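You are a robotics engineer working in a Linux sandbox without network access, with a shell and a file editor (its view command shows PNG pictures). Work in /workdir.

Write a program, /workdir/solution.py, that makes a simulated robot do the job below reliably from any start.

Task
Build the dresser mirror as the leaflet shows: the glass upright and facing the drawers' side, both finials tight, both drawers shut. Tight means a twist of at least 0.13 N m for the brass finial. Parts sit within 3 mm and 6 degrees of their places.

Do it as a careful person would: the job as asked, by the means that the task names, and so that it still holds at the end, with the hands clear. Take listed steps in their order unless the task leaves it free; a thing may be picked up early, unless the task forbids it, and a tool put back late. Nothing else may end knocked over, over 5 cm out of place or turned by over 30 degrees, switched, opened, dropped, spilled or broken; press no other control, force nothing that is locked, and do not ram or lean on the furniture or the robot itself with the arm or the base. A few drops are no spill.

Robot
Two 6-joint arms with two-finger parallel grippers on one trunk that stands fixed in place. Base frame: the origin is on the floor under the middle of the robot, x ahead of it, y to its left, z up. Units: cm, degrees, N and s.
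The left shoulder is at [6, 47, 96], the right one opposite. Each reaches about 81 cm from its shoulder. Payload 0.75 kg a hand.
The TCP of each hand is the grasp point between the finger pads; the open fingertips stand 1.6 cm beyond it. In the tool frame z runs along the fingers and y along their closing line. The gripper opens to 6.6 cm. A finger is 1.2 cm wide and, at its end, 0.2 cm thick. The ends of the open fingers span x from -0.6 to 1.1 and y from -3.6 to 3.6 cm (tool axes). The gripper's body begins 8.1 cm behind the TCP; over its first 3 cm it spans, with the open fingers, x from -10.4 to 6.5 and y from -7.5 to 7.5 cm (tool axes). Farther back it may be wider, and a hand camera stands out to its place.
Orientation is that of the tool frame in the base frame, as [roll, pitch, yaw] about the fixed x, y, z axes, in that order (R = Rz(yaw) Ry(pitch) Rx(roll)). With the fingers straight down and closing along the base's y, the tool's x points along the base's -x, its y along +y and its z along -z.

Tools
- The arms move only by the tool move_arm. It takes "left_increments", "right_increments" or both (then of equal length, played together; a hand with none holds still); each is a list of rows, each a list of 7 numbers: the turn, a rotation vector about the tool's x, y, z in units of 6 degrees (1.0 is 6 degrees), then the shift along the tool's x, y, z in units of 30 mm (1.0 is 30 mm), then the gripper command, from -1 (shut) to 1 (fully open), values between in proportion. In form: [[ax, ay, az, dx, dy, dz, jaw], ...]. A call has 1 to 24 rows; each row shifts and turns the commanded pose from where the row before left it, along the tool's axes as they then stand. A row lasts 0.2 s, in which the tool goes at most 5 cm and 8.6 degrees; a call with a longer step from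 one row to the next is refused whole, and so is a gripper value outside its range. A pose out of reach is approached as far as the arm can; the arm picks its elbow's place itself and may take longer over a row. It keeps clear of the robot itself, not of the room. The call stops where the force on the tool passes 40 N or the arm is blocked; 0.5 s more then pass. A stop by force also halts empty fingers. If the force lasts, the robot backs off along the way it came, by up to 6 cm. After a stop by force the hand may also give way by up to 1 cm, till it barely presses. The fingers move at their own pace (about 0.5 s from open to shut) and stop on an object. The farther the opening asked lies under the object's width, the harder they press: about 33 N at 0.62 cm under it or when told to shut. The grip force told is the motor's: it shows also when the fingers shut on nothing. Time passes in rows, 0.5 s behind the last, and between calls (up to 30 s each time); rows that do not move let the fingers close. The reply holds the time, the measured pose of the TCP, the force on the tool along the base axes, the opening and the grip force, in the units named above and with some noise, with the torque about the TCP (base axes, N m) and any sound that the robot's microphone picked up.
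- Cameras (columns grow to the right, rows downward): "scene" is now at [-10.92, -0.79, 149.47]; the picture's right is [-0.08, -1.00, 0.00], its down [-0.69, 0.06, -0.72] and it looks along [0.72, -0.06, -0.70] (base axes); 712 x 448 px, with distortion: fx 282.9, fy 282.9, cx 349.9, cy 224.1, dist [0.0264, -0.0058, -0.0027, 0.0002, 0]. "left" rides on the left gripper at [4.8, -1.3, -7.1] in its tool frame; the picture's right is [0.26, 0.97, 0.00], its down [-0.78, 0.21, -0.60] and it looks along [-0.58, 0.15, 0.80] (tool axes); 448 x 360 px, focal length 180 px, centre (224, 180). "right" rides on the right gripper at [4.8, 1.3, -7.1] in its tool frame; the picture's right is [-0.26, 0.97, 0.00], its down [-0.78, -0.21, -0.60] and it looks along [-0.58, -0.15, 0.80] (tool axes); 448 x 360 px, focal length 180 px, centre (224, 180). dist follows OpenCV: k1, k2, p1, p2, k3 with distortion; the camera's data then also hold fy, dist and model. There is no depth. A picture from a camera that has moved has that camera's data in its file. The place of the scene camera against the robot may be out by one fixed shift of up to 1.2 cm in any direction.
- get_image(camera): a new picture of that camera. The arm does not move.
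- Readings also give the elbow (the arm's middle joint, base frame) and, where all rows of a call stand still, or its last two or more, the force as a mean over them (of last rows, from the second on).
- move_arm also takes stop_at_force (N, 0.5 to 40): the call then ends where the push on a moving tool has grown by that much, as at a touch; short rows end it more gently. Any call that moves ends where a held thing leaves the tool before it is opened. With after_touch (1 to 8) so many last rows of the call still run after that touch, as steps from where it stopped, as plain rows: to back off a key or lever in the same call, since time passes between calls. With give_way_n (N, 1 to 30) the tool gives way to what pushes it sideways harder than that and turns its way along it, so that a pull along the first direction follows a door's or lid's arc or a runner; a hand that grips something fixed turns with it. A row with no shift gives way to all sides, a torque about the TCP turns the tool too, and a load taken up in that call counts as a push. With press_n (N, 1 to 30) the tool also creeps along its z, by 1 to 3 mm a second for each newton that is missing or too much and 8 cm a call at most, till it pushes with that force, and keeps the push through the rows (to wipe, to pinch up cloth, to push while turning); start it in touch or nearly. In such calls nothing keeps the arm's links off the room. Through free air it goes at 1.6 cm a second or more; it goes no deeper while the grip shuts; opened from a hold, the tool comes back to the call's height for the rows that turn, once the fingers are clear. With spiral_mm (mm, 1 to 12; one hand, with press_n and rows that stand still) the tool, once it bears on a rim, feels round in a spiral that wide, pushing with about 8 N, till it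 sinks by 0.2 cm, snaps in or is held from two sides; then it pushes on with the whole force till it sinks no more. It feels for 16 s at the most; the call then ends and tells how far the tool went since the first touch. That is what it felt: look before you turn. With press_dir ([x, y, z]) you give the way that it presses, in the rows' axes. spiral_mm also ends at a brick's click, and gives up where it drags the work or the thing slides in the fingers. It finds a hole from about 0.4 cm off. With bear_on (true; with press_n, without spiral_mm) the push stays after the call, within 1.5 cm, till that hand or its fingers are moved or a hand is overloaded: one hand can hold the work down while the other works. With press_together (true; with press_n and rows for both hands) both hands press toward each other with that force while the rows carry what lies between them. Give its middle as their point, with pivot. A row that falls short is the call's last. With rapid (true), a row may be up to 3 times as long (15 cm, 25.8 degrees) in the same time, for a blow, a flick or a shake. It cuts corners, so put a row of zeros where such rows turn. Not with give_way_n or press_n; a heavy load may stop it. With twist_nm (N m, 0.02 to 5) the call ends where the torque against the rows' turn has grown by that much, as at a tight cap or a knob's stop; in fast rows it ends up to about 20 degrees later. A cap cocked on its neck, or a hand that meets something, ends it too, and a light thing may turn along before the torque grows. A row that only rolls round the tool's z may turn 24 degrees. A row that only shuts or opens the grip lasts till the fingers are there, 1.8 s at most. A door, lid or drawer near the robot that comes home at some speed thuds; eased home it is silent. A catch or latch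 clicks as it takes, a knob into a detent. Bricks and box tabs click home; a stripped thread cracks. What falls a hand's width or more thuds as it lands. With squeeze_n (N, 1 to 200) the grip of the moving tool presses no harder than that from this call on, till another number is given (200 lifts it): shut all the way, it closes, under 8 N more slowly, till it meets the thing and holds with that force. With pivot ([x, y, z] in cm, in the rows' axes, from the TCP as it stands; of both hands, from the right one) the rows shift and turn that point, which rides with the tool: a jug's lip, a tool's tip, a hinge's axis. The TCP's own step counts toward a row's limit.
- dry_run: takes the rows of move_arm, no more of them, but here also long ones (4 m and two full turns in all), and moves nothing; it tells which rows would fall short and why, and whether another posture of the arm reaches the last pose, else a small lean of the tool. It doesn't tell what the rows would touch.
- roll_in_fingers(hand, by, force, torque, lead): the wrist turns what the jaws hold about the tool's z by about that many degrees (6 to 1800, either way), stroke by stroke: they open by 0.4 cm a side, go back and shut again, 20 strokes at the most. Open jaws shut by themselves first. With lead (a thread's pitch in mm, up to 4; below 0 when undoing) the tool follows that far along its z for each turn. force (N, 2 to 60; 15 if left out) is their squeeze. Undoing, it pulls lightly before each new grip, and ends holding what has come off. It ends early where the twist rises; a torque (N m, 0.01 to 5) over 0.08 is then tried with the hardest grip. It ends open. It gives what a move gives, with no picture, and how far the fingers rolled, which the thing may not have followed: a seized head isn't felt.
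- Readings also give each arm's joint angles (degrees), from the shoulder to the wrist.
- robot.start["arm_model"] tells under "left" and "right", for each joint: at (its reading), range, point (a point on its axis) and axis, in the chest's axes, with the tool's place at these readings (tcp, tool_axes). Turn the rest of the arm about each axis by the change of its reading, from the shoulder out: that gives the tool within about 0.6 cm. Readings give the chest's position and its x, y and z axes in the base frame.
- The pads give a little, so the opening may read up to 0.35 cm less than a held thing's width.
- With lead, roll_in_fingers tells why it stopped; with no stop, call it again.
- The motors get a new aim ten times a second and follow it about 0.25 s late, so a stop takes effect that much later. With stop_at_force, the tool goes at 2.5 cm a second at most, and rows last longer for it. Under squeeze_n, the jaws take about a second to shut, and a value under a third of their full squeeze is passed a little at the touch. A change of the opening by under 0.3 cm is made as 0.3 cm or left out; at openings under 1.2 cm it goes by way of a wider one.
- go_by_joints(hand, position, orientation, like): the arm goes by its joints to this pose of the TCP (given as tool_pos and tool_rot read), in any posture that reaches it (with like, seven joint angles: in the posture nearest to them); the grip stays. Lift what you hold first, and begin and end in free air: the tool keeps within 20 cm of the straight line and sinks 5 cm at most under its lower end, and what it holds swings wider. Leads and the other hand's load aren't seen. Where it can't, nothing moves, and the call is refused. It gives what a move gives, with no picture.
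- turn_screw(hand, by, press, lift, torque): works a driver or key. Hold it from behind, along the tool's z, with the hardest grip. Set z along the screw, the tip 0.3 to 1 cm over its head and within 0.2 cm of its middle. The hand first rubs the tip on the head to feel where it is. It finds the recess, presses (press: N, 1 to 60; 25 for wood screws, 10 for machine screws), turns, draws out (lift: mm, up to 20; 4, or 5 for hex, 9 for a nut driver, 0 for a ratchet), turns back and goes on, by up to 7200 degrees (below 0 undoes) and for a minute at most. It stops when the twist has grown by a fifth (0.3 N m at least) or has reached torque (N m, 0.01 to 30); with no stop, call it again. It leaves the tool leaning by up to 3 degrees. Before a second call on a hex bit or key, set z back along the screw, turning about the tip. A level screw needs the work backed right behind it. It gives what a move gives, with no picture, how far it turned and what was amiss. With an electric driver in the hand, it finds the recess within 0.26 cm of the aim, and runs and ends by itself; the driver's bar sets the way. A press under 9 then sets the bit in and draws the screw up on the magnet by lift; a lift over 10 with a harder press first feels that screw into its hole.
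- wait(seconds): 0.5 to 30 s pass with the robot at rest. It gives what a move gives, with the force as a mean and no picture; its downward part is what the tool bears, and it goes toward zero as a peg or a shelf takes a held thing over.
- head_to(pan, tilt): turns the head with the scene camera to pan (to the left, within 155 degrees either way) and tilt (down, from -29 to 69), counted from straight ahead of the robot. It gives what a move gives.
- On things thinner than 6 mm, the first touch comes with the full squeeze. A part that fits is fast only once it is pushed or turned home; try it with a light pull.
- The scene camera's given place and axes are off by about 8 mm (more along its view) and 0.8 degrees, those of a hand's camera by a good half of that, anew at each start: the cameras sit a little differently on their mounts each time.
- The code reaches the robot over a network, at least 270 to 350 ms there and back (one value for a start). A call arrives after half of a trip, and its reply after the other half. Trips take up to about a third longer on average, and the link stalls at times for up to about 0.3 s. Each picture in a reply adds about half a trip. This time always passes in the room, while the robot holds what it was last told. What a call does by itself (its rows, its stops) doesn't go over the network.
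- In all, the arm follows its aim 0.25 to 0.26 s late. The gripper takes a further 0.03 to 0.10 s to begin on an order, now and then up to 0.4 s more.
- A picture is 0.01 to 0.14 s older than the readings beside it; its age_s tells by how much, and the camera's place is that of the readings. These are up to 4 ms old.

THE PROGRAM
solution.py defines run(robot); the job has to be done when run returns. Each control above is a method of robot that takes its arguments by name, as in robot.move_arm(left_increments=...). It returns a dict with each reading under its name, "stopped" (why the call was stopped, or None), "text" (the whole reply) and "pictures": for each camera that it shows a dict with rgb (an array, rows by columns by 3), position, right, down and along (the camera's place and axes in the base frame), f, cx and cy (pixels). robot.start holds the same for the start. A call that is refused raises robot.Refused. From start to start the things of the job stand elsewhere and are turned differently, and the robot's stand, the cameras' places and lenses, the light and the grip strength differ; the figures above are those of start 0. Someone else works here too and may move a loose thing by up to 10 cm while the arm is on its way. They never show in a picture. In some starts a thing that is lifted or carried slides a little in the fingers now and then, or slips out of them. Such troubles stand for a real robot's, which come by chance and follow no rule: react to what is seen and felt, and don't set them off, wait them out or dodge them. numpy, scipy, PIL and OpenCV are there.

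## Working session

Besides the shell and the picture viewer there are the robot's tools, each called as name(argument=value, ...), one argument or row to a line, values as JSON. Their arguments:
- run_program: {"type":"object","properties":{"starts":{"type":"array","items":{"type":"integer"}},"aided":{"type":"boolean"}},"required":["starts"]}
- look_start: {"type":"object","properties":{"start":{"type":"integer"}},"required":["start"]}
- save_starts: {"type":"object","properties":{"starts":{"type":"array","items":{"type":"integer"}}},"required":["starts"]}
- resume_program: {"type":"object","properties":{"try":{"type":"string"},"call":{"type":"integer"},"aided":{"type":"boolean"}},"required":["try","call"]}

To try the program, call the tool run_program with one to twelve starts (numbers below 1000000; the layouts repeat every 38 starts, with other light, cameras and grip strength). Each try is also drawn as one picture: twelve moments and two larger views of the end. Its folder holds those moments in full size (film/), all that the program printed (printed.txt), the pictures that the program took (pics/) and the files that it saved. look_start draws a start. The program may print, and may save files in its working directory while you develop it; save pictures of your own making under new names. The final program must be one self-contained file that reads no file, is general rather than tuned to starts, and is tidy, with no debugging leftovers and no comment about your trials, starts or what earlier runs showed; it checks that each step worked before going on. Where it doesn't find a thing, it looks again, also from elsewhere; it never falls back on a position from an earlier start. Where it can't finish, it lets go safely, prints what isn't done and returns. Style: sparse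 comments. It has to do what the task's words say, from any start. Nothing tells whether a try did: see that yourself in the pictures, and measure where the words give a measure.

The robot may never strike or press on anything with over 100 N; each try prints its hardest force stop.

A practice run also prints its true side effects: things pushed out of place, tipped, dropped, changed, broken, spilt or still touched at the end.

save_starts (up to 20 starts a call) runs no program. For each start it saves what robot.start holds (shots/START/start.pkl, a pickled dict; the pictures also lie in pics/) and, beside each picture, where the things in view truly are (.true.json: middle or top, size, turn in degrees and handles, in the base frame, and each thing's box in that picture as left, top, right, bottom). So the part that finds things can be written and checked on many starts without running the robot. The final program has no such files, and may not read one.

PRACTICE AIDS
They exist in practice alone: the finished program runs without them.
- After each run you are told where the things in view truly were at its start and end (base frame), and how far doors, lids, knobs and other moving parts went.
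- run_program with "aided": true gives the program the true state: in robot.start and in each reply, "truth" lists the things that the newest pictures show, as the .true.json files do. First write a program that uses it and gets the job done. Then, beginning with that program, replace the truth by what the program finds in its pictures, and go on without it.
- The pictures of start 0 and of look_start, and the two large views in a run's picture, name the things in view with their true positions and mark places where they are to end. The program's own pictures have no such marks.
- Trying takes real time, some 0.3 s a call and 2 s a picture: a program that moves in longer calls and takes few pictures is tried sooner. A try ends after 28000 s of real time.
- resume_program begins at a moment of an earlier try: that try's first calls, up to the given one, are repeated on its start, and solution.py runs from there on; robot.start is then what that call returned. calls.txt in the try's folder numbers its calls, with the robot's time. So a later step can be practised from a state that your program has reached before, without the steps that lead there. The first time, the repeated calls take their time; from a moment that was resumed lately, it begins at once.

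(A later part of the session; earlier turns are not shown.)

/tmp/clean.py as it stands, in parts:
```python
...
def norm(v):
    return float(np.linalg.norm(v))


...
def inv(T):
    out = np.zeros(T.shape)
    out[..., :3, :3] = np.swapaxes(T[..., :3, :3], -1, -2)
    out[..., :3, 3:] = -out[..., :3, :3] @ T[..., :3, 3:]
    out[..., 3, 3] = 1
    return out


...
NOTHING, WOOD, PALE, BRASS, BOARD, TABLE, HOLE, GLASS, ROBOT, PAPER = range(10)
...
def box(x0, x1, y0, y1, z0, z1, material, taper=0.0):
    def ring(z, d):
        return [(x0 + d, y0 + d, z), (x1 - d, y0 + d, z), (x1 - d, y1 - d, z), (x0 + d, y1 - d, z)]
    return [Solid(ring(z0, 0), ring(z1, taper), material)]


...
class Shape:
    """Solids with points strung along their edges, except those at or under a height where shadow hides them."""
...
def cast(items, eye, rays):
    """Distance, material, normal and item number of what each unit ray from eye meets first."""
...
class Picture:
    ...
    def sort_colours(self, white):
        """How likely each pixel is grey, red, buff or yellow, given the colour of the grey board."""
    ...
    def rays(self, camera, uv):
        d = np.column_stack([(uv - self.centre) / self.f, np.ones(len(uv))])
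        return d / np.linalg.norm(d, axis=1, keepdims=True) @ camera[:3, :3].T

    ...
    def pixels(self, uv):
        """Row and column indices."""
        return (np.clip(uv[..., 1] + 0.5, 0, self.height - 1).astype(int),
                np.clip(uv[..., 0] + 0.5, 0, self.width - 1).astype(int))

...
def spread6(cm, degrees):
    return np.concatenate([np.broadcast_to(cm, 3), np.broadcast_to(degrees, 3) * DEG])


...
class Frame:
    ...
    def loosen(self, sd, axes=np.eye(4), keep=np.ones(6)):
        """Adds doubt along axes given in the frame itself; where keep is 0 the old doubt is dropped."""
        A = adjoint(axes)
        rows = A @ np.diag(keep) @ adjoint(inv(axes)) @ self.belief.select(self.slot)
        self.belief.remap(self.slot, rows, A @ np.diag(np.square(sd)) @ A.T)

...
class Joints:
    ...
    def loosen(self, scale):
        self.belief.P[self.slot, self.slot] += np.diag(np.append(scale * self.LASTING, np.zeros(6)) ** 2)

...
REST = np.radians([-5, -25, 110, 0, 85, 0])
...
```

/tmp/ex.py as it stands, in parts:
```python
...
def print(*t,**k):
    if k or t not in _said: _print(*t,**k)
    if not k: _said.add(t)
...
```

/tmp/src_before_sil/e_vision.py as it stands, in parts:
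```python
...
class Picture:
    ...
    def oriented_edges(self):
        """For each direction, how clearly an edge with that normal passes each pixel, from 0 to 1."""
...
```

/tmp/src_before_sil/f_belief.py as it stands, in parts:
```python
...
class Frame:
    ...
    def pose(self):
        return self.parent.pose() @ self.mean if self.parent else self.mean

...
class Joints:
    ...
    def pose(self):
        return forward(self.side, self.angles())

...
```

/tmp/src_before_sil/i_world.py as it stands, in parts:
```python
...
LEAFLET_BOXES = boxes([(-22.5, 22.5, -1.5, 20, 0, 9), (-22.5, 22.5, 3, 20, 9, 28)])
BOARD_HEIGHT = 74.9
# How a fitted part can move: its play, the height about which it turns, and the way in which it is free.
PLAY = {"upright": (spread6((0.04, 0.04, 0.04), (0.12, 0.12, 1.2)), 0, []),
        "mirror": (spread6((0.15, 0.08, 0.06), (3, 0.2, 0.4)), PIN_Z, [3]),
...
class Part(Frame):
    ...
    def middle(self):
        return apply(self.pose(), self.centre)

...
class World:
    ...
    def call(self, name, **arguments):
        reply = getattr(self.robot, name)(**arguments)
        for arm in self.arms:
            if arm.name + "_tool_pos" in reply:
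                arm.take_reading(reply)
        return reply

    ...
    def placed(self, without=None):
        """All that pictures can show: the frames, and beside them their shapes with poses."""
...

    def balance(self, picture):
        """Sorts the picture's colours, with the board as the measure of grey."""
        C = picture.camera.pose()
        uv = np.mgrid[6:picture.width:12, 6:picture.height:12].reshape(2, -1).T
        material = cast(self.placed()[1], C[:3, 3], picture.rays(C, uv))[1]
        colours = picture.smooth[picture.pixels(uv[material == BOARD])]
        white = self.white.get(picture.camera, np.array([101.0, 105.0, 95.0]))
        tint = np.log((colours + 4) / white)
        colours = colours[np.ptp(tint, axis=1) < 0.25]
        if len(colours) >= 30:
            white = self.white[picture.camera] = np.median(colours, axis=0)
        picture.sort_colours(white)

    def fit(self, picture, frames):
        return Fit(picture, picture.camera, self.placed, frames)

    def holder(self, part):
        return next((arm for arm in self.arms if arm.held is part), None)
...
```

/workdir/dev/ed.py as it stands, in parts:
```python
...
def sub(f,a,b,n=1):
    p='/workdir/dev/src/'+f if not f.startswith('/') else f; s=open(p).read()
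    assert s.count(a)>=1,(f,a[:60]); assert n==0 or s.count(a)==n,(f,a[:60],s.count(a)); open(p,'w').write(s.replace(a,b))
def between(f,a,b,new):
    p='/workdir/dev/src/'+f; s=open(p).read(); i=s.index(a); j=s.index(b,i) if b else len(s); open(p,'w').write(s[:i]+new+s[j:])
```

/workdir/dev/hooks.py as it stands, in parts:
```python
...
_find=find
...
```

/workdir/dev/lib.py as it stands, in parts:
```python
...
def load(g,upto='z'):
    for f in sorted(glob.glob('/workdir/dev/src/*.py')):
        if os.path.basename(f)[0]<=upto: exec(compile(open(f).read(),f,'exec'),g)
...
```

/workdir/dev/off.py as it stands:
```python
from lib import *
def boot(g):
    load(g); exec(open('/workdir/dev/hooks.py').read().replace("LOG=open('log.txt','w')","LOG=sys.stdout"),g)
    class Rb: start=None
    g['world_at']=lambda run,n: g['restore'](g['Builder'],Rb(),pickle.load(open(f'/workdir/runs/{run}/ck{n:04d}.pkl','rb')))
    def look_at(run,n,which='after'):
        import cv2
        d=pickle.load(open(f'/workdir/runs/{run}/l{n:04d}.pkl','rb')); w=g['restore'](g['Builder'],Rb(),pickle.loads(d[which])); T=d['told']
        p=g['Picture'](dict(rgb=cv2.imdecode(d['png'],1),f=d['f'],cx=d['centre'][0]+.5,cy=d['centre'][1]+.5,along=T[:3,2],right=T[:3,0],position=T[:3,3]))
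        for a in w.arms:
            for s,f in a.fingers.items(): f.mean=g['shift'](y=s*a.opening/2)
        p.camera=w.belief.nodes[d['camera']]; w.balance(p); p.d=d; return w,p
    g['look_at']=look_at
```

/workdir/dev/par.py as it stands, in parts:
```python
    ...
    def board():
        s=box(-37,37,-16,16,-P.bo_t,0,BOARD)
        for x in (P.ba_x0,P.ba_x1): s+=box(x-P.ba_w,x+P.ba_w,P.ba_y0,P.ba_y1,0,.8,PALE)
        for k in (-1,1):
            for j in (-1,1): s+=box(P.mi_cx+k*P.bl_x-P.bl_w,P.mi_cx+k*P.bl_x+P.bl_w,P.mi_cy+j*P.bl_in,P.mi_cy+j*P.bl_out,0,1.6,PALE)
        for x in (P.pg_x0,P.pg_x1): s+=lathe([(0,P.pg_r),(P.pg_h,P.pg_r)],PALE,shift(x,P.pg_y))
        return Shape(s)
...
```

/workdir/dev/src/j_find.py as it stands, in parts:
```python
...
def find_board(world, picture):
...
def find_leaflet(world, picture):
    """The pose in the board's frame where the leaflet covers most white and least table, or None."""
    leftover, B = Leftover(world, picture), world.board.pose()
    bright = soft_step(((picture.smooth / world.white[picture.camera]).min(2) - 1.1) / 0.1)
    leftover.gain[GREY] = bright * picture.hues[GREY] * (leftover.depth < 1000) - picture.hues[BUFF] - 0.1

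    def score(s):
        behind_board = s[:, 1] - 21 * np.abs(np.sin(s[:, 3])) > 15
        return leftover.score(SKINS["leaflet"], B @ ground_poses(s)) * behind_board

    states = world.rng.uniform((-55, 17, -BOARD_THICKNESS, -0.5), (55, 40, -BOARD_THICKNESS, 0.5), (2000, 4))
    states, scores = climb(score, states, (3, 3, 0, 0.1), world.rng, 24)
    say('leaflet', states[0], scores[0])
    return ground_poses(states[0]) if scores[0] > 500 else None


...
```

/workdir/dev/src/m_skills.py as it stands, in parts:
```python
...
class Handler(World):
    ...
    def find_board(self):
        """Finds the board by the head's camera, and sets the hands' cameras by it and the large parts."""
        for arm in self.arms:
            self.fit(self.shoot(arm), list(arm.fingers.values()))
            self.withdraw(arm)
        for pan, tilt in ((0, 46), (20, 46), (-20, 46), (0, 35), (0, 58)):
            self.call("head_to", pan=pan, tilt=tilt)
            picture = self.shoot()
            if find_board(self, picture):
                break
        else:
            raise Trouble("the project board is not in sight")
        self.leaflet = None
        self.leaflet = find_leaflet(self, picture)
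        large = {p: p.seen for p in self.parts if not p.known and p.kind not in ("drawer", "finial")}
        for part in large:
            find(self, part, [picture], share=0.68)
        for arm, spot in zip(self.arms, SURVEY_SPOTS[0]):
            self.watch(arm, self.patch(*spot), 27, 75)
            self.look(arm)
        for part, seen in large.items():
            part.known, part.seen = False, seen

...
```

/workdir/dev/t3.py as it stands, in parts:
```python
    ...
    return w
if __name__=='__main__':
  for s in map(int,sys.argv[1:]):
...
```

View /workdir/runs/036_start66/pics/010_scene.png

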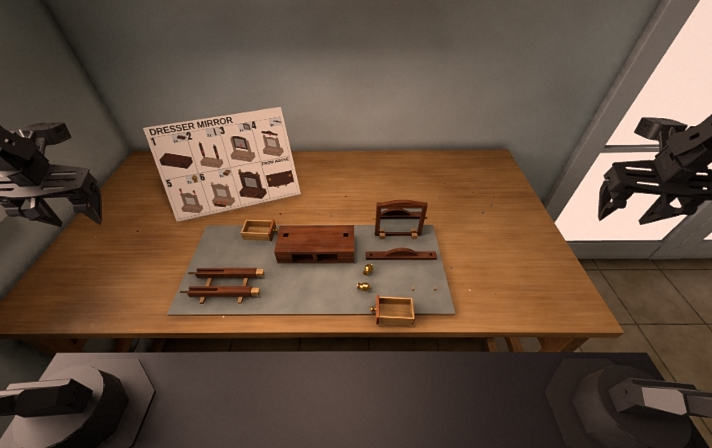

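```bash
cd /workdir/dev; cat src/e_vision.py; cat lib.py | head -40; cat ../runs/036_start66/pics/010_scene.json; ls ../runs/036_start66/ | head -20
```

```text
# ---------------------------------------------------------------- pictures

DIRECTIONS = 12
GREY, RED, BUFF, YELLOW, ANY = range(5)
HUE = np.array([ANY, RED, BUFF, YELLOW, GREY, BUFF, RED, ANY, GREY, GREY])


def soft_step(x):
    return 0.5 + 0.5 * np.tanh(x)


class Picture:
    def __init__(self, data):
        self.rgb, self.f = data["rgb"], data["f"]
        self.centre = np.array([data["cx"], data["cy"]]) - 0.5
        self.told = pose(frame(data["along"], data["right"]), data["position"])
        self.height, self.width = self.rgb.shape[:2]
        if "dist" in data:
            lens, ideal = [np.array([[self.f, 0, self.centre[0]], [0, fy, self.centre[1]], [0, 0, 1]])
                           for fy in (data["fy"], self.f)]
            maps = cv2.initUndistortRectifyMap(lens, data["dist"], None, ideal, (self.width, self.height), cv2.CV_32F)
            self.rgb = cv2.remap(self.rgb, *maps, cv2.INTER_CUBIC, borderMode=cv2.BORDER_REPLICATE)
        self.smooth = cv2.GaussianBlur(self.rgb.astype(np.float32), (0, 0), 0.6)
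        self.edge_maps, self.hues = self.oriented_edges(), None

    def sort_colours(self, white):
        """How likely each pixel is grey, red, buff or yellow, given the colour of the grey board."""
        L = np.log(cv2.GaussianBlur(self.smooth, (0, 0), 0.5) / np.float32(white) + 0.04)
        a, b = L[..., 0] - L[..., 1], L[..., 1] - L[..., 2]
        angle = np.arctan2(a, b) / DEG
        red, yellow = soft_step((angle - 43) / 4), soft_step((24.5 - angle) / 3)
        vivid = soft_step((a + b - 0.32 + 0.1 * red) / 0.08)
        self.hues = np.array([1 - vivid, vivid * red, vivid * (1 - red - yellow), vivid * yellow, 0 * a])

    def contrast(self, uv, inward, hue):
        """How much more of the hue lies just inside each edge point than just outside."""
        return self.hues[(hue, *self.pixels(uv + 1.6 * inward))] - self.hues[(hue, *self.pixels(uv - 1.6 * inward))]

    def evidence(self, uv, direction, inward, hue):
        return self.edge_maps[(direction, *self.pixels(uv))] + 0.4 * self.contrast(uv, inward, hue)

    def oriented_edges(self):
        """For each direction, how clearly an edge with that normal passes each pixel, from 0 to 1."""
        gx, gy = [cv2.Sobel(self.smooth, cv2.CV_32F, *d, scale=1 / 8) for d in ((1, 0), (0, 1))]
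        level = (cv2.blur(self.smooth.mean(2), (5, 5)) + 30) ** 2
        xx, xy, yy = [cv2.GaussianBlur((a * b).sum(2), (0, 0), 0.8) / level for a, b in ((gx, gx), (gx, gy), (gy, gy))]
        maps = []
        for k in range(DIRECTIONS):
            c, s = math.cos(k * math.pi / DIRECTIONS), math.sin(k * math.pi / DIRECTIONS)
            across = c * c * xx + 2 * c * s * xy + s * s * yy
            v = np.maximum(across - 4 * (xx + yy - across), 0)
            maps.append(cv2.GaussianBlur(v / (v + 0.08 ** 2), (0, 0), 1.0))
        return np.array(maps)

    def project(self, camera, points):
        local = apply(inv(camera), points)
        return local[..., :2] / np.maximum(local[..., 2:], 0.5) * self.f + self.centre

    def rays(self, camera, uv):
        d = np.column_stack([(uv - self.centre) / self.f, np.ones(len(uv))])
        return d / np.linalg.norm(d, axis=1, keepdims=True) @ camera[:3, :3].T

    def contains(self, uv, margin=4):
        return ((uv > margin) & (uv < (self.width - 1 - margin, self.height - 1 - margin))).all(-1)

    def pixels(self, uv):
        """Row and column indices."""
        return (np.clip(uv[..., 1] + 0.5, 0, self.height - 1).astype(int),
                np.clip(uv[..., 0] + 0.5, 0, self.width - 1).astype(int))

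    def pixel_jacobian(self, camera, points):
        """How each point's pixel moves with a twist of the point: points x 2 x 6."""
        local = apply(inv(camera), points)
        depth = local[:, 2, None, None]
        g = self.f / depth * np.concatenate([np.tile(np.eye(2), (len(local), 1, 1)), -local[:, :2, None] / depth], 2)
        g = g @ camera[:3, :3].T
        return np.concatenate([g, np.cross(points[:, None], g)], 2)

    def nearest_edge(self, uv, normal, hue, spread):
        """Offset along each inward normal to the likeliest edge in the picture, and its weight from 0 to 1."""
        reach = math.ceil(2.5 * spread) + 1
        steps = np.arange(-reach, reach + 0.1, 0.5)
        line = uv[:, None] + steps[:, None] * normal[:, None]
        tangent = normal[:, None, ::-1] * (1, -1)
        colours = np.mean([cv2.remap(self.smooth, (line + a * tangent).astype(np.float32), None, cv2.INTER_LINEAR,
                                     borderMode=cv2.BORDER_REPLICATE) for a in (-1.2, 0, 1.2)], axis=0)
        level = ndimage.uniform_filter1d(colours.mean(2), 9, axis=1)[:, 1:-1] + 30
        slope = np.linalg.norm(colours[:, 2:] - colours[:, :-2], axis=2) / level
        before, here, after, steps = slope[:, :-2], slope[:, 1:-1], slope[:, 2:], steps[2:-2]
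        weight = ((here >= before) & (here > after)) * here ** 2 / (here ** 2 + 0.1 ** 2)
        contrast = self.contrast(line[:, 2:-2], normal[:, None], hue[:, None])
        weight = weight * np.exp(-0.5 * (steps / spread) ** 2) * np.clip(0.5 + contrast, 0, 1)
        best = np.arange(len(uv)), weight.argmax(1)
        fraction = (before - after)[best] / np.minimum((before - 2 * here + after)[best], -1e-6)
        return steps[best[1]] + 0.25 * np.clip(fraction, -1, 1), weight[best]


class Outline:
    """The visible edge points of item number k among the placed shapes."""

    def __init__(self, picture, camera, items, k):
        shape, T = items[k]
        eye = camera[:3, 3]
        i = shape.outline(apply(inv(T), eye))
        points = apply(T, shape.points[i])
        uv = picture.project(camera, points)
        tangent = picture.project(camera, points + 0.02 * shape.tangents[i] @ T[:3, :3].T) - uv
        tangent /= np.linalg.norm(tangent, axis=1, keepdims=True) + 1e-9
        ok = picture.contains(uv) & ((points - eye) @ camera[:3, 2] > 1)
        i, uv, distance = i[ok], uv[ok], np.linalg.norm(points[ok] - eye, axis=1)
        normal = tangent[ok, ::-1] * (-1, 1)
        rays = picture.rays(camera, np.vstack([uv + a * normal for a in (-0.4, 0.4, -3, 3)]))
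        depth, material, facing, owner = [a.reshape(4, len(i), *a.shape[1:]) for a in cast(items, eye, rays)]
        slack = 0.08 + 2.5 * distance / picture.f + 0.3 * ~shape.sharp[i]
        inner = (owner[:2] == k) & (np.abs(depth[:2] - distance) < slack)
        own = inner.any(0) & (depth[:2].min(0) > distance - slack)
        silhouette = material[0] != material[1]
        if shape.solids[0].material == ROBOT:
            ok = own & silhouette
        else:
            crease = ((facing[0] * facing[1]).sum(1) < 0.75) | (np.abs(depth[0] - depth[1]) > 2 * slack)
            ok = own & (silhouette | crease) & (material != ROBOT).all(0)
        direction = np.round(np.arctan2(normal[:, 1], normal[:, 0]) / math.pi * DIRECTIONS).astype(int) % DIRECTIONS
        cell = np.column_stack([np.floor(uv / 2), direction // 3])
        ok = np.flatnonzero(ok)[np.unique(cell[ok], axis=0, return_index=True)[1]]
        self.points, self.tangents, self.direction = shape.points[i[ok]], shape.tangents[i[ok]], direction[ok]
        self.normal = np.where(inner[1, ok, None], normal[ok], -normal[ok])
        self.clearness = np.where(silhouette[ok], 1, 0.3)
        hues = HUE[material[:2, ok]]
        self.hue = np.where(hues[0] == hues[1], ANY, np.where(inner[1, ok], hues[1], hues[0]))


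import sys,glob,pickle,json,time,os
import numpy as np
np.set_printoptions(precision=2,suppress=True,linewidth=200)
def load(g,upto='z'):
    for f in sorted(glob.glob('/workdir/dev/src/*.py')):
        if os.path.basename(f)[0]<=upto: exec(compile(open(f).read(),f,'exec'),g)
def tile(ims,cols,out='/tmp/m.png'):
    import cv2
    H=max(i.shape[0] for i in ims); W=max(i.shape[1] for i in ims)
    ims=[cv2.copyMakeBorder(i,0,H-i.shape[0],0,W-i.shape[1],0) for i in ims]
    while len(ims)%cols: ims.append(np.zeros_like(ims[0]))
    cv2.imwrite(out,np.vstack([np.hstack(ims[i:i+cols]) for i in range(0,len(ims),cols)]))
def alltruth(s):
    out={}
    for c in ('scene','left','right'):
        for t in json.load(open(f'/workdir/shots/{s}/pics/000_{c}.true.json'))['things']: out[t['name'],tuple(t['centre'])]=t
    return list(out.values())
{"position": [-11.09, 0.02, 149.13], "right": [0.0017, -1.0, 0.0], "down": [-0.7201, -0.0013, -0.6939], "along": [0.6939, 0.0012, -0.7201], "f": 317.4, "cx": 349.9, "cy": 224.1, "fy": 317.4, "dist": [0.0264, -0.0058, -0.0027, 0.0002, 0], "model": "radial", "age_s": 0.026}calls.txt
ck0173.pkl
ck0317.pkl
ck0329.pkl
ck0341.pkl
ck0352.pkl
ck0364.pkl
ck0377.pkl
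ck0394.pkl
ck0416.pkl
ck0430.pkl
ck0457.pkl
ck0480.pkl
ck0499.pkl
ck0510.pkl
ck0529.pkl
ck0540.pkl
ck0611.pkl
ck0632.pkl
ck0697.pkl
```

```bash
cd /workdir/dev; cat > /tmp/b1.py <<'E'
import sys; sys.path.insert(0,'/workdir/dev')
from off import *; boot(globals())
import cv2
def loadpic(f):
    d=json.load(open(f.replace('.png','.json'))); d['rgb']=cv2.imread(f)[...,::-1].copy()
    for k in ('position','right','down','along','dist'):
        if k in d: d[k]=np.array(d[k],float)
    return d
if __name__=='__main__':
    import re
    seen=set()
    for run in sorted(glob.glob('/workdir/runs/0[23]*_start*')):
        s=run.split('start')[1]
        cks=sorted(glob.glob(run+'/ck*.pkl'))
        if s in seen or not cks: continue
        seen.add(s)
        st=pickle.load(open(cks[-1],'rb'))
        print(run[-11:], ' | '.join(str(np.round(v))+str(np.round(np.diff(-np.log(v/np.array([101,105,95.]))),2)) for k,v in sorted(st['white'].items())))
E
OMP_NUM_THREADS=1 python3 /tmp/b1.py; ls /workdir/shots | wc -l
```

```text
/020_start2 [107. 106.  90.][0.05 0.06] | [113. 113.  96.][0.04 0.06] | [96. 93. 79.][0.07 0.07]
/022_start0 [88. 96. 90.][-0.04 -0.04] | [105. 108. 101.][ 0.01 -0.03] | [95. 99. 92.][ 0.   -0.03]
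/022_start1 [74. 76. 62.][0.01 0.11] | [104.  98.  79.][0.09 0.11] | [89. 92. 80.][-0.    0.04]
022_start13 [ 97. 100.  90.][0.   0.01] | [ 97. 102.  95.][-0.01 -0.03] | [83. 91. 83.][-0.06 -0.  ]
022_start20 [95. 98. 92.][ 0.01 -0.04] | [102. 107. 101.][-0.01 -0.04] | [127. 125. 117.][ 0.06 -0.04]
022_start26 [111. 121. 116.][-0.04 -0.06] | [118. 128. 120.][-0.04 -0.04] | [134. 145. 137.][-0.03 -0.04]
/022_start3 [103. 107.  96.][0.   0.01] | [96. 99. 89.][0.01 0.01] | [105. 121. 114.][-0.1  -0.04]
022_start31 [120. 126. 110.][-0.01  0.04] | [107. 108.  94.][0.03 0.04] | [123. 125. 107.][0.03 0.05]
/022_start4 [89. 94. 90.][-0.02 -0.06] | [ 95. 104. 104.][-0.05 -0.1 ] | [81. 87. 82.][-0.03 -0.04]
/022_start7 [80. 84. 74.][-0.01  0.02] | [59. 63. 58.][-0.02 -0.01] | [104. 109.  96.][-0.    0.02]
030_start15 [100. 103.  92.][0.01 0.01] | [117. 122. 111.][-0.   -0.01] | [90. 92. 82.][0.02 0.02]
030_start17 [136. 139. 127.][ 0.02 -0.01] | [107. 114. 108.][-0.03 -0.04] | [122. 129. 119.][-0.01 -0.02]
030_start21 [129. 131. 118.][0.02 0.  ] | [134. 138. 125.][0.01 0.  ] | [119. 127. 118.][-0.02 -0.03]
030_start25 [124. 133. 126.][-0.03 -0.05] | [109. 121. 116.][-0.07 -0.06] | [109. 117. 113.][-0.03 -0.06]
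030_start35 [149. 139. 117.][0.11 0.08] | [149. 142. 119.][0.08 0.08] | [127. 124. 109.][0.06 0.03]
/030_start5 [114. 117. 112.][ 0.01 -0.05] | [ 99. 102.  95.][ 0.01 -0.02] | [104. 109.  94.][-0.    0.04]
035_start39 [111. 117. 112.][-0.02 -0.06] | [113. 118. 112.][-0.   -0.05] | [93. 98. 92.][-0.01 -0.03]
035_start40 [110. 112. 103.][ 0.02 -0.01] | [93. 96. 87.][ 0. -0.] | [106. 110. 101.][ 0.01 -0.02]
035_start41 [120. 126. 122.][-0.01 -0.07] | [123. 111.  99.][0.14 0.02] | [113. 121. 116.][-0.03 -0.05]
035_start44 [134. 145. 138.][-0.04 -0.05] | [121. 128. 119.][-0.02 -0.03] | [133. 138. 128.][-0.   -0.02]
035_start46 [128. 121. 104.][0.1  0.05] | [123. 127. 115.][ 0.01 -0.  ] | [108. 110.  97.][0.02 0.03]
035_start47 [118. 121. 108.][0.01 0.01] | [91. 97. 89.][-0.03 -0.01] | [77. 81. 73.][-0.01  0.  ]
035_start48 [100. 105. 102.][-0.   -0.07] | [108. 109. 100.][ 0.03 -0.02] | [83. 89. 84.][-0.03 -0.04]
035_start49 [107. 101.  86.][0.1  0.05] | [129. 127. 107.][0.06 0.07] | [90. 89. 75.][0.04 0.07]
035_start50 [129. 134. 124.][ 0.   -0.02] | [135. 130. 113.][0.07 0.04] | [115. 119. 108.][ 0. -0.]
035_start52 [ 96. 103.  93.][-0.03  0.  ] | [101. 109.  98.][-0.03  0.01] | [125. 130. 114.][0.01 0.03]
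035_start54 [114. 112.  91.][0.06 0.1 ] | [104. 105.  86.][0.03 0.1 ] | [123. 118.  93.][0.08 0.14]
035_start56 [103. 112. 100.][-0.04  0.01] | [105. 107.  93.][0.02 0.04] | [105. 107.  91.][0.01 0.06]
036_start57 [133. 142. 129.][-0.02 -0.01] | [123. 123. 110.][0.04 0.01] | [133. 131. 114.][0.05 0.04]
036_start58 [108. 103.  85.][0.09 0.09] | [112. 113.  98.][0.03 0.04] | [120. 118. 100.][0.06 0.06]
036_start60 [146. 143. 125.][0.06 0.03] | [152. 153. 135.][0.03 0.03] | [139. 138. 119.][0.04 0.05]
036_start61 [106. 105.  92.][0.05 0.03] | [110. 114. 104.][-0.   -0.01] | [86. 91. 82.][-0.01 -0.  ]
036_start62 [102. 106.  99.][-0.   -0.02] | [74. 75. 69.][ 0.02 -0.01] | [73. 77. 72.][-0.02 -0.03]
036_start65 [119. 123. 110.][0.   0.01] | [109. 112. 101.][0.01 0.  ] | [95. 99. 89.][0.   0.01]
036_start66 [109. 107.  96.][0.06 0.01] | [99. 99. 92.][ 0.04 -0.03] | [127. 109.  93.][0.19 0.06]
036_start67 [108. 114. 106.][-0.02 -0.03] | [120. 127. 116.][-0.02 -0.02] | [103. 110. 103.][-0.03 -0.03]
036_start68 [129. 129. 111.][0.04 0.05] | [101.  97.  84.][0.08 0.04] | [108. 104.  91.][0.07 0.04]
036_start70 [123. 122. 104.][0.05 0.05] | [117. 120. 106.][0.01 0.02] | [84. 84. 74.][0.04 0.02]
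036_start71 [101. 104.  91.][0.   0.04] | [114. 118. 105.][0.01 0.02] | [80. 85. 77.][-0.02  0.01]
036_start72 [104. 105.  89.][0.03 0.07] | [94. 96. 83.][0.01 0.05] | [110. 107.  93.][0.07 0.05]
38
```

```bash
cd /workdir/dev; cat ed.py; python3 - <<'E'
from ed import *
between('src/i_world.py','    def balance(self, picture):','    def fit(self, picture, frames):','''    def balance(self, picture):
        """Sorts the picture's colours, with the board as the measure of grey."""
        C = picture.camera.pose()
        uv = np.mgrid[6:picture.width:12, 6:picture.height:12].reshape(2, -1).T
        items = self.placed()[1] if self.board.known else [(BEFORE_ROBOT, np.eye(4))]
        colours = picture.smooth[picture.pixels(uv[cast(items, C[:3, 3], picture.rays(C, uv))[1] == BOARD])] + 1
        white = self.white.get(picture.camera, np.full(3, 100.0))
        if picture.camera not in self.white and len(colours) >= 30:
            # Whatever the colour cast, all that lies on the board or round it is redder.
            redness = colours[:, 0] / colours[:, 2]
            white = np.median(colours[redness <= np.percentile(redness, 40)], axis=0)
        colours = colours[np.ptp(np.log(colours / white), axis=1) < 0.25]
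        if len(colours) >= 30 and self.board.known:
            white = self.white[picture.camera] = np.median(colours, axis=0) - 1
        picture.sort_colours(white)

''')
sub('src/i_world.py','BOARD_HEIGHT = 74.9\n','BOARD_HEIGHT = 74.9\nBEFORE_ROBOT = Shape(box(32, 64, -30, 30, BOARD_HEIGHT - 1, BOARD_HEIGHT, BOARD), 50)\n')
sub('src/m_skills.py','''            self.call("head_to", pan=pan, tilt=tilt)
''','''            self.call("head_to", pan=pan, tilt=tilt)
            self.white.clear()
''')
E
sed -n '/def balance/,/def fit_all/p' src/i_world.py | head -30; cat src/f_belief.py | sed -n '/^class Fit/,$p'
```

```text
import re
def sub(f,a,b,n=1):
    p='/workdir/dev/src/'+f if not f.startswith('/') else f; s=open(p).read()
    assert s.count(a)>=1,(f,a[:60]); assert n==0 or s.count(a)==n,(f,a[:60],s.count(a)); open(p,'w').write(s.replace(a,b))
def between(f,a,b,new):
    p='/workdir/dev/src/'+f; s=open(p).read(); i=s.index(a); j=s.index(b,i) if b else len(s); open(p,'w').write(s[:i]+new+s[j:])
    def balance(self, picture):
        """Sorts the picture's colours, with the board as the measure of grey."""
        C = picture.camera.pose()
        uv = np.mgrid[6:picture.width:12, 6:picture.height:12].reshape(2, -1).T
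        material = cast(self.placed()[1], C[:3, 3], picture.rays(C, uv))[1]
        colours = picture.smooth[picture.pixels(uv[material == BOARD])]
        white = self.white.get(picture.camera, np.array([101.0, 105.0, 95.0]))
        tint = np.log((colours + 4) / white)
        colours = colours[np.ptp(tint, axis=1) < 0.25]
        if len(colours) >= 30:
            white = self.white[picture.camera] = np.median(colours, axis=0)
        picture.sort_colours(white)

    def fit(self, picture, frames):
        return Fit(picture, picture.camera, self.placed, frames)

    def holder(self, part):
        return next((arm for arm in self.arms if arm.held is part), None)

    def unsettle(self, part, scale):
        """Allows for the ways in which the part may have moved."""
        if self.holder(part):
            pinch = inv(part.mean) @ shift(*self.holder(part).grasp.pinch)
            part.loosen(scale * spread6((0.25, 0.05, 0.25), (1, 3, 1)), pinch)
        elif part.fitted:
            play, pivot, free = PLAY[part.kind]
            axes, keep = shift(z=pivot), np.isin(range(6), free)
            offset = gap(np.eye(4), inv(part.seat @ axes) @ part.mean @ axes) * keep
            part.mean = part.seat @ axes @ nudged(np.eye(4), offset) @ inv(axes)
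            part.loosen(play * np.where(keep, scale, max(scale, 1)), axes, keep)
class Fit:
    """Moves the belief to where the outlines of some frames lie on the edges of one picture."""

    def __init__(self, picture, camera, placed, frames):
        self.picture, self.camera, self.placed, self.belief = picture, camera, placed, camera.belief
        self.saved, self.frames, self.support = self.belief.save(), frames, {}
        self.step = np.zeros(len(self.belief.P))
        self.trace()
        if self.outlines and self.search():
            self.trace()
        for spread in (2.0, 1.3, 0.9):
            self.refine(spread)
        self.trace()
        for spread in (0.9, 0.7, 0.7):
            information = self.refine(spread)
        P = self.belief.P @ np.linalg.inv(np.eye(len(self.step)) + information @ self.belief.P)
        self.belief.P = (P + P.T) / 2

    def undo(self):
        self.belief.restore(self.saved)

    def trace(self):
        frames, items = self.placed()
        C = self.camera.pose()
        found = {f: Outline(self.picture, C, items, frames.index(f)) for f in self.frames}
        self.outlines = {f: o for f, o in found.items() if len(o.points) >= 8}

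    def linearise(self, f):
        C, points = self.camera.pose(), apply(f.pose(), self.outlines[f].points)
        return (points, self.picture.project(C, points), self.picture.pixel_jacobian(C, points),
                f.jacobian() - self.camera.jacobian())

    def search(self):
        """Random search along the directions in which the doubt moves the outlines by a pixel or more."""
        rng = self.belief.rng
        values, vectors = np.linalg.eigh(self.belief.P)
        root = vectors * np.sqrt(np.maximum(values, 0))
        shares = np.sqrt([len(o.points) for o in self.outlines.values()])
        columns = []
        for (f, o), share in zip(self.outlines.items(), shares / shares.sum()):
            _, uv, G, D = self.linearise(f)
            i = rng.permutation(len(uv))[:int(300 * share) + 1]
            columns.append((uv[i], G[i] @ D @ root, o.direction[i], o.normal[i], o.hue[i]))
        uv, A, *kind = [np.concatenate(c) for c in zip(*columns)]
        squares, axes = np.linalg.eigh(np.tensordot(A, A, ((0, 1), (0, 1))) / len(uv))
        if squares[-1] < 1.2 ** 2:
            return False
        axes = axes.T[-8:][squares[-8:] > 0.4 ** 2]
        A = A @ axes.T

        def score(z):
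            return self.picture.evidence(uv + np.tensordot(z, A, (1, 2)), *kind).mean(1) - 0.004 * (z ** 2).sum(1)

        z = 1.2 * rng.normal(size=(4000, len(axes)))
        for width in (0.4, 0.25, 0.15, 0.08, 0.04):
            z = z[np.argsort(-score(z))[:40]]
            z = np.vstack([z, np.repeat(z, 30, 0) + width * rng.normal(size=(1200, len(axes)))])
        self.step = root @ axes.T @ z[score(z).argmax()]
        self.belief.restore(self.saved, self.step)
        return True

    def refine(self, spread):
        n, C = len(self.step), self.camera.pose()
        information, pull, self.support = np.zeros((n, n)), np.zeros(n), {}
        for f, o in self.outlines.items():
            points, uv, G, D = self.linearise(f)
            J = np.column_stack([np.einsum("ni,nij->nj", o.normal, G), o.clearness == 1])
            offset, weight = self.picture.nearest_edge(uv, o.normal, o.hue, spread)
            self.support[f] = Support(np.average(weight > 0.1, weights=o.clearness), o.clearness.sum(),
                                      (self.picture.evidence(uv, o.direction, o.normal, o.hue) - 0.3).sum())
            JW = J.T * weight / (1 + (1.5 * offset / spread) ** 2) / spread ** 2
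            # The edges of one part share their errors, in pose and in thickness, so many points add little.
            middle = points.mean(0)
            pixel = norm(middle - C[:3, 3]) / self.picture.f
            shared, D = 0.3 * np.eye(7), np.vstack([D, np.zeros(n)])
            shared[:6, :6] = adjoint(pose(C[:3, :3], middle)) * spread6(pixel * np.array([0.2, 0.2, 0.7]), 0.15)
            damping = np.linalg.inv(np.eye(7) + JW @ J @ shared @ shared.T)
            information += D.T @ damping @ JW @ J @ D
            pull += D.T @ damping @ JW @ (offset + J @ D @ self.step)
        P = self.belief.P
        self.step = P @ np.linalg.solve(np.eye(n) + information @ P, pull)
        self.belief.restore(self.saved, self.step)
        return information

Traceback (most recent call last):
  File "<stdin>", line 2, in <module>
  File "/workdir/dev/ed.py", line 6, in between
    p='/workdir/dev/src/'+f; s=open(p).read(); i=s.index(a); j=s.index(b,i) if b else len(s); open(p,'w').write(s[:i]+new+s[j:])
                               ~~~~^^^
FileNotFoundError: [Errno 2] No such file or directory: '/workdir/dev/src/src/i_world.py'
```

```bash
cd /workdir/dev; python3 - <<'E'
from ed import *
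between('i_world.py','    def balance(self, picture):','    def fit(self, picture, frames):','''    def balance(self, picture):
        """Sorts the picture's colours, with the board as the measure of grey."""
        C = picture.camera.pose()
        uv = np.mgrid[6:picture.width:12, 6:picture.height:12].reshape(2, -1).T
        items = self.placed()[1] if self.board.known else [(BEFORE_ROBOT, np.eye(4))]
        colours = picture.smooth[picture.pixels(uv[cast(items, C[:3, 3], picture.rays(C, uv))[1] == BOARD])]
        white = self.white.get(picture.camera, np.full(3, 100.0))
        if picture.camera not in self.white and len(colours) >= 30:
            # Whatever the colour cast, all that lies on the board or round it is redder.
            redness = (colours[:, 0] + 4) / (colours[:, 2] + 4)
            white = np.median(colours[redness <= np.percentile(redness, 40)], axis=0) + 1
        colours = colours[np.ptp(np.log((colours + 4) / white), axis=1) < 0.25]
        if len(colours) >= 30 and self.board.known:
            white = self.white[picture.camera] = np.median(colours, axis=0)
        picture.sort_colours(white)

''')
sub('i_world.py','BOARD_HEIGHT = 74.9\n','BOARD_HEIGHT = 74.9\nBEFORE_ROBOT = Shape(box(32, 64, -30, 30, BOARD_HEIGHT - 1, BOARD_HEIGHT, BOARD), 50)\n')
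sub('m_skills.py','''            self.call("head_to", pan=pan, tilt=tilt)
''','''            self.call("head_to", pan=pan, tilt=tilt)
            self.white.clear()
''')
sub('e_vision.py','''        L = np.log(cv2.GaussianBlur(self.smooth, (0, 0), 0.5) / np.float32(white) + 0.04)
''','''        self.relative = self.smooth / np.float32(white)
        L = np.log(cv2.GaussianBlur(self.relative, (0, 0), 0.5) + 0.04)
''')
sub('e_vision.py','self.edge_maps, self.hues = self.oriented_edges(), None','self.edge_maps, self.hues, self.relative = self.oriented_edges(), None, None')
sub('j_find.py','((picture.smooth / world.white[picture.camera]).min(2) - 1.1)','(picture.relative.min(2) - 1.1)')
E
cat > /tmp/b2.py <<'E'
import sys; sys.path.insert(0,'/workdir/dev'); sys.path.insert(0,'/tmp')
from off import *; boot(globals())
from b1 import loadpic
say=lambda *a:None
rng=np.random.default_rng(int(sys.argv[1]))
runs=sorted(glob.glob('/workdir/runs/03[56]_start*'))[int(sys.argv[1])::2]
for run in runs:
    r=run.split('/')[-1]; ck=int(sorted(glob.glob(run+'/ck*.pkl'))[0][-8:-4]); w0=world_at(r,ck); B=w0.board.pose(); mids=[(p.kind,p.middle()) for p in w0.parts if p.known]
    f=sorted(glob.glob(run+'/pics/*_scene.png'))[1]; out=[]
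    for t in range(4):
        d=loadpic(f); g=np.ones(3) if t==0 else np.exp(rng.choice([-1,1],3)*.1+rng.uniform(-.45,.3)); d['rgb']=np.clip(d['rgb']*g,0,255).astype(np.uint8)
        w=world_at(r,ck); w.board.known=False; w.leaflet=None; w.white.clear()
        for a in w.arms: a.joints.read=REST.copy()
        for p in w.parts: p.known=p.seen=False
        w.head.loosen(spread6((0.7,0.7,1),0.7))
        p=Picture(d); p.camera=w.head; w.head.mean=p.told@inv(w.head_told)@w.head.mean; w.head_told=p.told; w.balance(p)
        ok=find_board(w,p); n=0
        if ok:
            w.leaflet=find_leaflet(w,p)
            for part in w.parts[:5]:
                if _find(w,part,[p],share=.68): n+=min(norm(part.middle()-m) for k,m in mids if k==part.kind)<3.5
        out.append(f"{'ok' if ok else 'NO'} {norm(w.board.pose()[:3,3]-B[:3,3]):.1f} n{n} l{int(w.leaflet is not None)}")
    print(r,' | '.join(out),np.round(w.white.get(w.head,0)/g),flush=True)
E
for i in 0 1; do OMP_NUM_THREADS=1 python3 /tmp/b2.py $i > /tmp/b2_$i.txt 2>&1 & done; wait; cat /tmp/b2_?.txt
```

```text
035_start39 ok 0.3 n5 l1 | ok 0.4 n5 l1 | ok 0.1 n5 l1 | ok 0.1 n5 l1 [ 95. 101.  95.]
035_start41 ok 0.4 n5 l1 | ok 0.4 n5 l1 | ok 0.4 n5 l1 | ok 0.4 n5 l1 [113. 122. 115.]
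035_start46 ok 0.2 n5 l1 | ok 0.2 n5 l1 | ok 0.2 n5 l1 | ok 0.1 n5 l1 [110. 112.  99.]
035_start48 ok 0.1 n5 l1 | ok 0.4 n5 l1 | ok 0.2 n5 l1 | ok 0.3 n5 l1 [85. 90. 85.]
035_start50 ok 0.5 n5 l1 | ok 0.2 n5 l1 | ok 0.4 n5 l1 | ok 0.5 n5 l1 [113. 118. 107.]
035_start54 ok 0.2 n5 l1 | ok 0.3 n5 l1 | ok 0.3 n4 l1 | ok 0.3 n5 l1 [124. 118.  91.]
036_start57 ok 0.4 n5 l1 | ok 0.5 n5 l1 | ok 0.3 n5 l1 | ok 0.5 n5 l1 [134. 133. 117.]
036_start60 ok 0.1 n5 l1 | ok 0.1 n5 l1 | ok 0.1 n5 l1 | ok 0.3 n5 l1 [136. 136. 118.]
036_start62 ok 0.2 n5 l1 | ok 0.2 n5 l1 | ok 0.2 n5 l1 | ok 0.1 n5 l1 [75. 78. 74.]
036_start66 ok 0.6 n5 l1 | ok 0.5 n5 l1 | ok 0.5 n5 l1 | ok 0.5 n5 l1 [133. 115.  98.]
036_start68 ok 0.2 n5 l1 | ok 0.2 n5 l1 | ok 0.2 n5 l1 | ok 0.2 n5 l1 [102.  99.  86.]
036_start71 ok 0.3 n5 l1 | ok 0.4 n5 l1 | ok 0.3 n5 l1 | ok 0.3 n5 l1 [84. 89. 80.]
035_start40 ok 0.0 n5 l1 | ok 0.1 n5 l1 | ok 0.2 n5 l1 | ok 0.1 n5 l1 [110. 111. 102.]
035_start44 ok 0.4 n5 l1 | ok 0.3 n5 l1 | ok 0.3 n5 l1 | ok 0.3 n5 l1 [128. 132. 121.]
035_start47 ok 0.3 n5 l1 | ok 0.3 n5 l1 | ok 0.3 n5 l1 | ok 0.4 n5 l1 [78. 82. 75.]
035_start49 ok 0.5 n5 l1 | ok 0.5 n5 l1 | ok 0.5 n5 l1 | ok 0.7 n5 l1 [90. 88. 75.]
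035_start52 ok 0.3 n5 l1 | ok 0.3 n5 l1 | ok 0.3 n5 l1 | ok 0.3 n5 l1 [122. 127. 112.]
035_start56 ok 0.5 n5 l1 | ok 0.5 n5 l1 | ok 0.1 n5 l1 | ok 0.1 n5 l1 [108. 111.  94.]
036_start58 ok 0.5 n5 l1 | ok 0.2 n5 l1 | ok 0.5 n5 l1 | ok 0.2 n5 l1 [113. 109.  94.]
036_start61 ok 0.4 n5 l1 | ok 0.5 n5 l1 | ok 0.4 n5 l1 | ok 0.4 n5 l1 [89. 95. 85.]
036_start65 ok 0.3 n5 l1 | ok 0.4 n5 l1 | ok 0.3 n5 l1 | ok 0.3 n5 l1 [ 99. 103.  92.]
036_start67 ok 0.3 n5 l1 | ok 0.3 n5 l1 | ok 0.3 n5 l1 | ok 0.3 n5 l1 [108. 115. 108.]
036_start70 ok 0.4 n5 l1 | ok 0.2 n5 l1 | ok 0.2 n5 l1 | ok 0.2 n5 l1 [85. 85. 76.]
036_start72 ok 0.1 n5 l1 | ok 0.2 n5 l1 | ok 0.3 n5 l1 | ok 0.2 n5 l1 [107. 103.  89.]
```

```bash
cd /workdir/dev; cat > /tmp/b3.py <<'E'
import sys; sys.path.insert(0,'/workdir/dev')
from off import *; boot(globals())
for run in sorted(glob.glob('/workdir/runs/03[56]_start*')):
    r=run.split('/')[-1]; out=[]
    for f in sorted(glob.glob(run+'/l0*.pkl'))[:2]:
        w,p=look_at(r,int(f[-8:-4]),'before'); old=w.white[p.camera]; w.white.clear(); w.balance(p); out.append(np.round(np.log(w.white[p.camera]/old),2))
    print(r,*out)
E
OMP_NUM_THREADS=1 python3 /tmp/b3.py; ./lg 036_start66 290 394 ' look \|  mv \|CHECKPOINT\|  jaw' 150
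```

```text
035_start39 [0. 0. 0.] [0. 0. 0.]
035_start40 [0. 0. 0.] [0. 0. 0.]
035_start41 [0. 0. 0.] [0. 0. 0.]
035_start44 [0. 0. 0.] [-0. -0.  0.]
035_start46 [0. 0. 0.] [0. 0. 0.]
035_start47 [0. 0. 0.] [0. 0. 0.]
035_start48 [0. 0. 0.] [0. 0. 0.]
035_start49 [0. 0. 0.] [0. 0. 0.]
035_start50 [0. 0. 0.] [0. 0. 0.]
035_start52 [-0.  0.  0.] [-0.  0.  0.]
035_start54 [0.   0.01 0.01] [0. 0. 0.]
035_start56 [0. 0. 0.] [0. 0. 0.]
036_start57 [0. 0. 0.] [0. 0. 0.]
036_start58 [0. 0. 0.] [0. 0. 0.]
036_start60 [0. 0. 0.] [0. 0. 0.]
036_start61 [0. 0. 0.] [0. 0. 0.]
036_start62 [0. 0. 0.] [0.   0.01 0.  ]
036_start65 [0. 0. 0.] [0. 0. 0.]
036_start66 [0. 0. 0.] [0. 0. 0.]
036_start67 [-0.  0.  0.] [0. 0. 0.]
036_start68 [0. 0. 0.] [0. 0. 0.]
036_start70 [0. 0. 0.] [0. 0. 0.]
036_start71 [0. 0. 0.] [0. 0. 0.]
036_start72 [0. 0. 0.] [0. 0. 0.]
[297] plan upright right 92 cost 1.4 take 1.4 direct
[302]   near [-0.04  0.02  0.07]
[303]   reached [ 0.03 -0.11 -0.05]
[307]   sits [-0.15 -0.09  0.15] Support(share=np.float64(0.8573655494933747), amount=np.float64(128.3), merit=np.float32(85.905945))
[310]   sits [-0.19 -0.09  0.17] Support(share=np.float64(0.9176327028676022), amount=np.float64(163.89999999999998), merit=np.float32(142.65063))
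[311]   gaze off blind 66
[315]   lined [[-0.11, -0.07, -0.0]]
[316]   lined [[0.09, 0.06, -0.18]]
[317]   lined [[-0.04, -0.05, -0.1]]
[318]   felt [[0.2, -0.3, 2.06]]
[319]   felt [[-0.36, 0.14, 1.85]]
[320]   felt [[-0.44, 0.16, 1.82]]
[321]   felt [[-0.55, 0.19, 1.87]]
[323]   misfit [[-0.06, 0.02, 1.75]]
[325]   gaze off blind 68
[329]   lined [[0.02, 0.09, -0.02]]
[330]   felt [[0.17, -0.37, 2.08]]
[331]   felt [[-0.39, 0.07, 1.82]]
[332]   felt [[-0.45, 0.08, 1.81]]
[333]   felt [[-0.55, 0.16, 2.01]]
[335]   misfit [[-0.06, -0.0, 1.91]]
[337]   gaze off blind 68
[341]   lined [[0.02, 0.06, -0.18]]
[342]   felt [[0.21, 0.21, 2.01]]
[343]   felt [[-0.13, -0.1, 1.96]]
[344]   felt [[-0.32, -0.05, 1.87]]
[345]   felt [[-0.41, 0.01, 1.97]]
[347]   misfit [[-0.05, -0.05, 1.92]]
[351]   lined [[-0.13, 0.02, -0.01]]
[352]   lined [[0.01, 0.01, 0.02]]
[353]   felt [[0.26, 0.29, 2.13]]
[354]   felt [[-0.11, 0.06, 2.0]]
[355]   felt [[-0.19, 0.01, 1.93]]
[356]   felt [[-0.34, 0.07, 1.9]]
[358]   misfit [[-0.07, -0.07, 1.73]]
[362]   lined [[0.16, 0.14, -0.66]]
[363]   lined [[-0.08, -0.1, 0.41]]
[364]   lined [[0.01, -0.08, 0.05]]
[365]   felt [[-0.28, -0.31, 2.13]]
[366]   felt [[0.01, -0.12, 1.99]]
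[367]   felt [[-0.02, -0.03, 1.96]]
[368]   felt [[-0.05, 0.04, 1.82]]
[370]   misfit [[-0.05, -0.04, 1.74]]
[372]   gaze off blind 90
[376]   lined [[-0.02, 0.35, -0.02]]
[377]   lined [[-0.03, 0.01, -0.0]]
[378]   felt [[-0.3, -0.36, 2.18]]
[379]   felt [[-0.1, -0.09, 2.17]]
[380]   felt [[-0.05, 0.04, 2.05]]
[381]   felt [[-0.09, 0.13, 1.68]]
[383]   misfit [[-0.12, 0.1, 1.69]]
[384]   felt [[-0.34, 0.18, 0.35]]
[386]   misfit [[-0.13, 0.02, 0.26]]
[387]   felt [[-0.36, 0.11, 0.11]]
[389]   misfit [[-0.16, 0.03, 0.11]]
[394]   released [-0.12 -0.02  0.01  0.01 -0.03  1.88]
[394] plan upright left 115 cost 1.9 take 1.8 direct
```

```bash
cd /workdir/dev; cat zp.py | head -20; grep -n "TENON\|MORTISE" src/c_parts.py; ls ../runs/036_start66/l03[1-8]*; OMP_NUM_THREADS=1 python3 zp.py 036_start66 4 322:-8.8,1.2,6.5:2.5 323:-8.8,1.2,6.5:2.5 334:-8.8,1.2,6.5:2.5 335:-8.8,1.2,6.5:2.5 346:-8.8,1.2,6.5:2.5 347:-8.8,1.2,6.5:2.5 382:-8.8,1.2,6.5:2.5 383:-8.8,1.2,6.5:2.5
```

```text
import sys; sys.path.insert(0,'/workdir/dev')
from off import *
boot(globals())
# zp.py run cols  n:x,y,z:half ...   point in plinth frame
run=sys.argv[1]; ims=[]; S=460
for a in sys.argv[3:]:
    n,pt,half=a.split(':'); w,p=look_at(run,int(n)); C=p.camera.pose(); pt=apply(w.plinth.pose(),eval(pt)); half=float(half)
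    c=p.project(C,pt); r=half*p.f/norm(pt-C[:3,3]); k=S/2/r
    M=np.array([[k,0,S/2-k*c[0]],[0,k,S/2-k*c[1]]]); im=cv2.warpAffine((255*(p.rgb[...,::-1]/255.)**.5).astype('u1'),M,(S,S),flags=cv2.INTER_CUBIC)
    frames,items=w.placed()
    for i,f in enumerate(frames):
        if isinstance(f,Part):
            o=Outline(p,C,items,i)
            if len(o.points):
                for u,v in p.project(C,apply(f.pose(),o.points))@M[:,:2].T+M[:,2]: cv2.circle(im,(int(u),int(v)),1,(0,255,0),-1)
    g=w.plinth.pose()[:3,:3].T@(C[:3,3]-pt); cv2.putText(im,f"{n} eye {np.round(g,1)}",(3,14),0,.45,(0,255,255),1); ims.append(im)
tile(ims,int(sys.argv[2]))
3:PLINTH_TOP, UPRIGHT_LENGTH, TENON, STUD, RAIL_BASE = 5.8, 16.5, 2.0, 2.4, 1.1
4:MORTISE_X, MORTISE_Y, GROOVE_END, PIN_Z = 8.8, 1.2, 8.72, 7.38
14:        x = s * MORTISE_X
15:        solids += box(x - 0.73, x + 0.73, MORTISE_Y - 0.73, MORTISE_Y + 0.73, 5.79, 5.805, HOLE)
25:    solids += box(-0.73, 0.73, -0.73, 0.73, 0, -TENON, PALE, taper=0.05)
42:        solids += lathe([(-0.005, 0.38), (RAIL_BASE + 0.005, 0.38)], HOLE, shift(s * MORTISE_X), 12)
../runs/036_start66/l0310.pkl
../runs/036_start66/l0312.pkl
../runs/036_start66/l0314.pkl
../runs/036_start66/l0315.pkl
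../runs/036_start66/l0322.pkl
../runs/036_start66/l0323.pkl
../runs/036_start66/l0326.pkl
../runs/036_start66/l0328.pkl
../runs/036_start66/l0329.pkl
../runs/036_start66/l0334.pkl
../runs/036_start66/l0335.pkl
../runs/036_start66/l0338.pkl
../runs/036_start66/l0340.pkl
../runs/036_start66/l0341.pkl
../runs/036_start66/l0346.pkl
../runs/036_start66/l0347.pkl
../runs/036_start66/l0350.pkl
../runs/036_start66/l0351.pkl
../runs/036_start66/l0357.pkl
../runs/036_start66/l0358.pkl
../runs/036_start66/l0361.pkl
../runs/036_start66/l0362.pkl
../runs/036_start66/l0369.pkl
../runs/036_start66/l0370.pkl
../runs/036_start66/l0373.pkl
../runs/036_start66/l0375.pkl
../runs/036_start66/l0376.pkl
../runs/036_start66/l0382.pkl
../runs/036_start66/l0383.pkl
../runs/036_start66/l0385.pkl
../runs/036_start66/l0386.pkl
../runs/036_start66/l0388.pkl
../runs/036_start66/l0389.pkl
```

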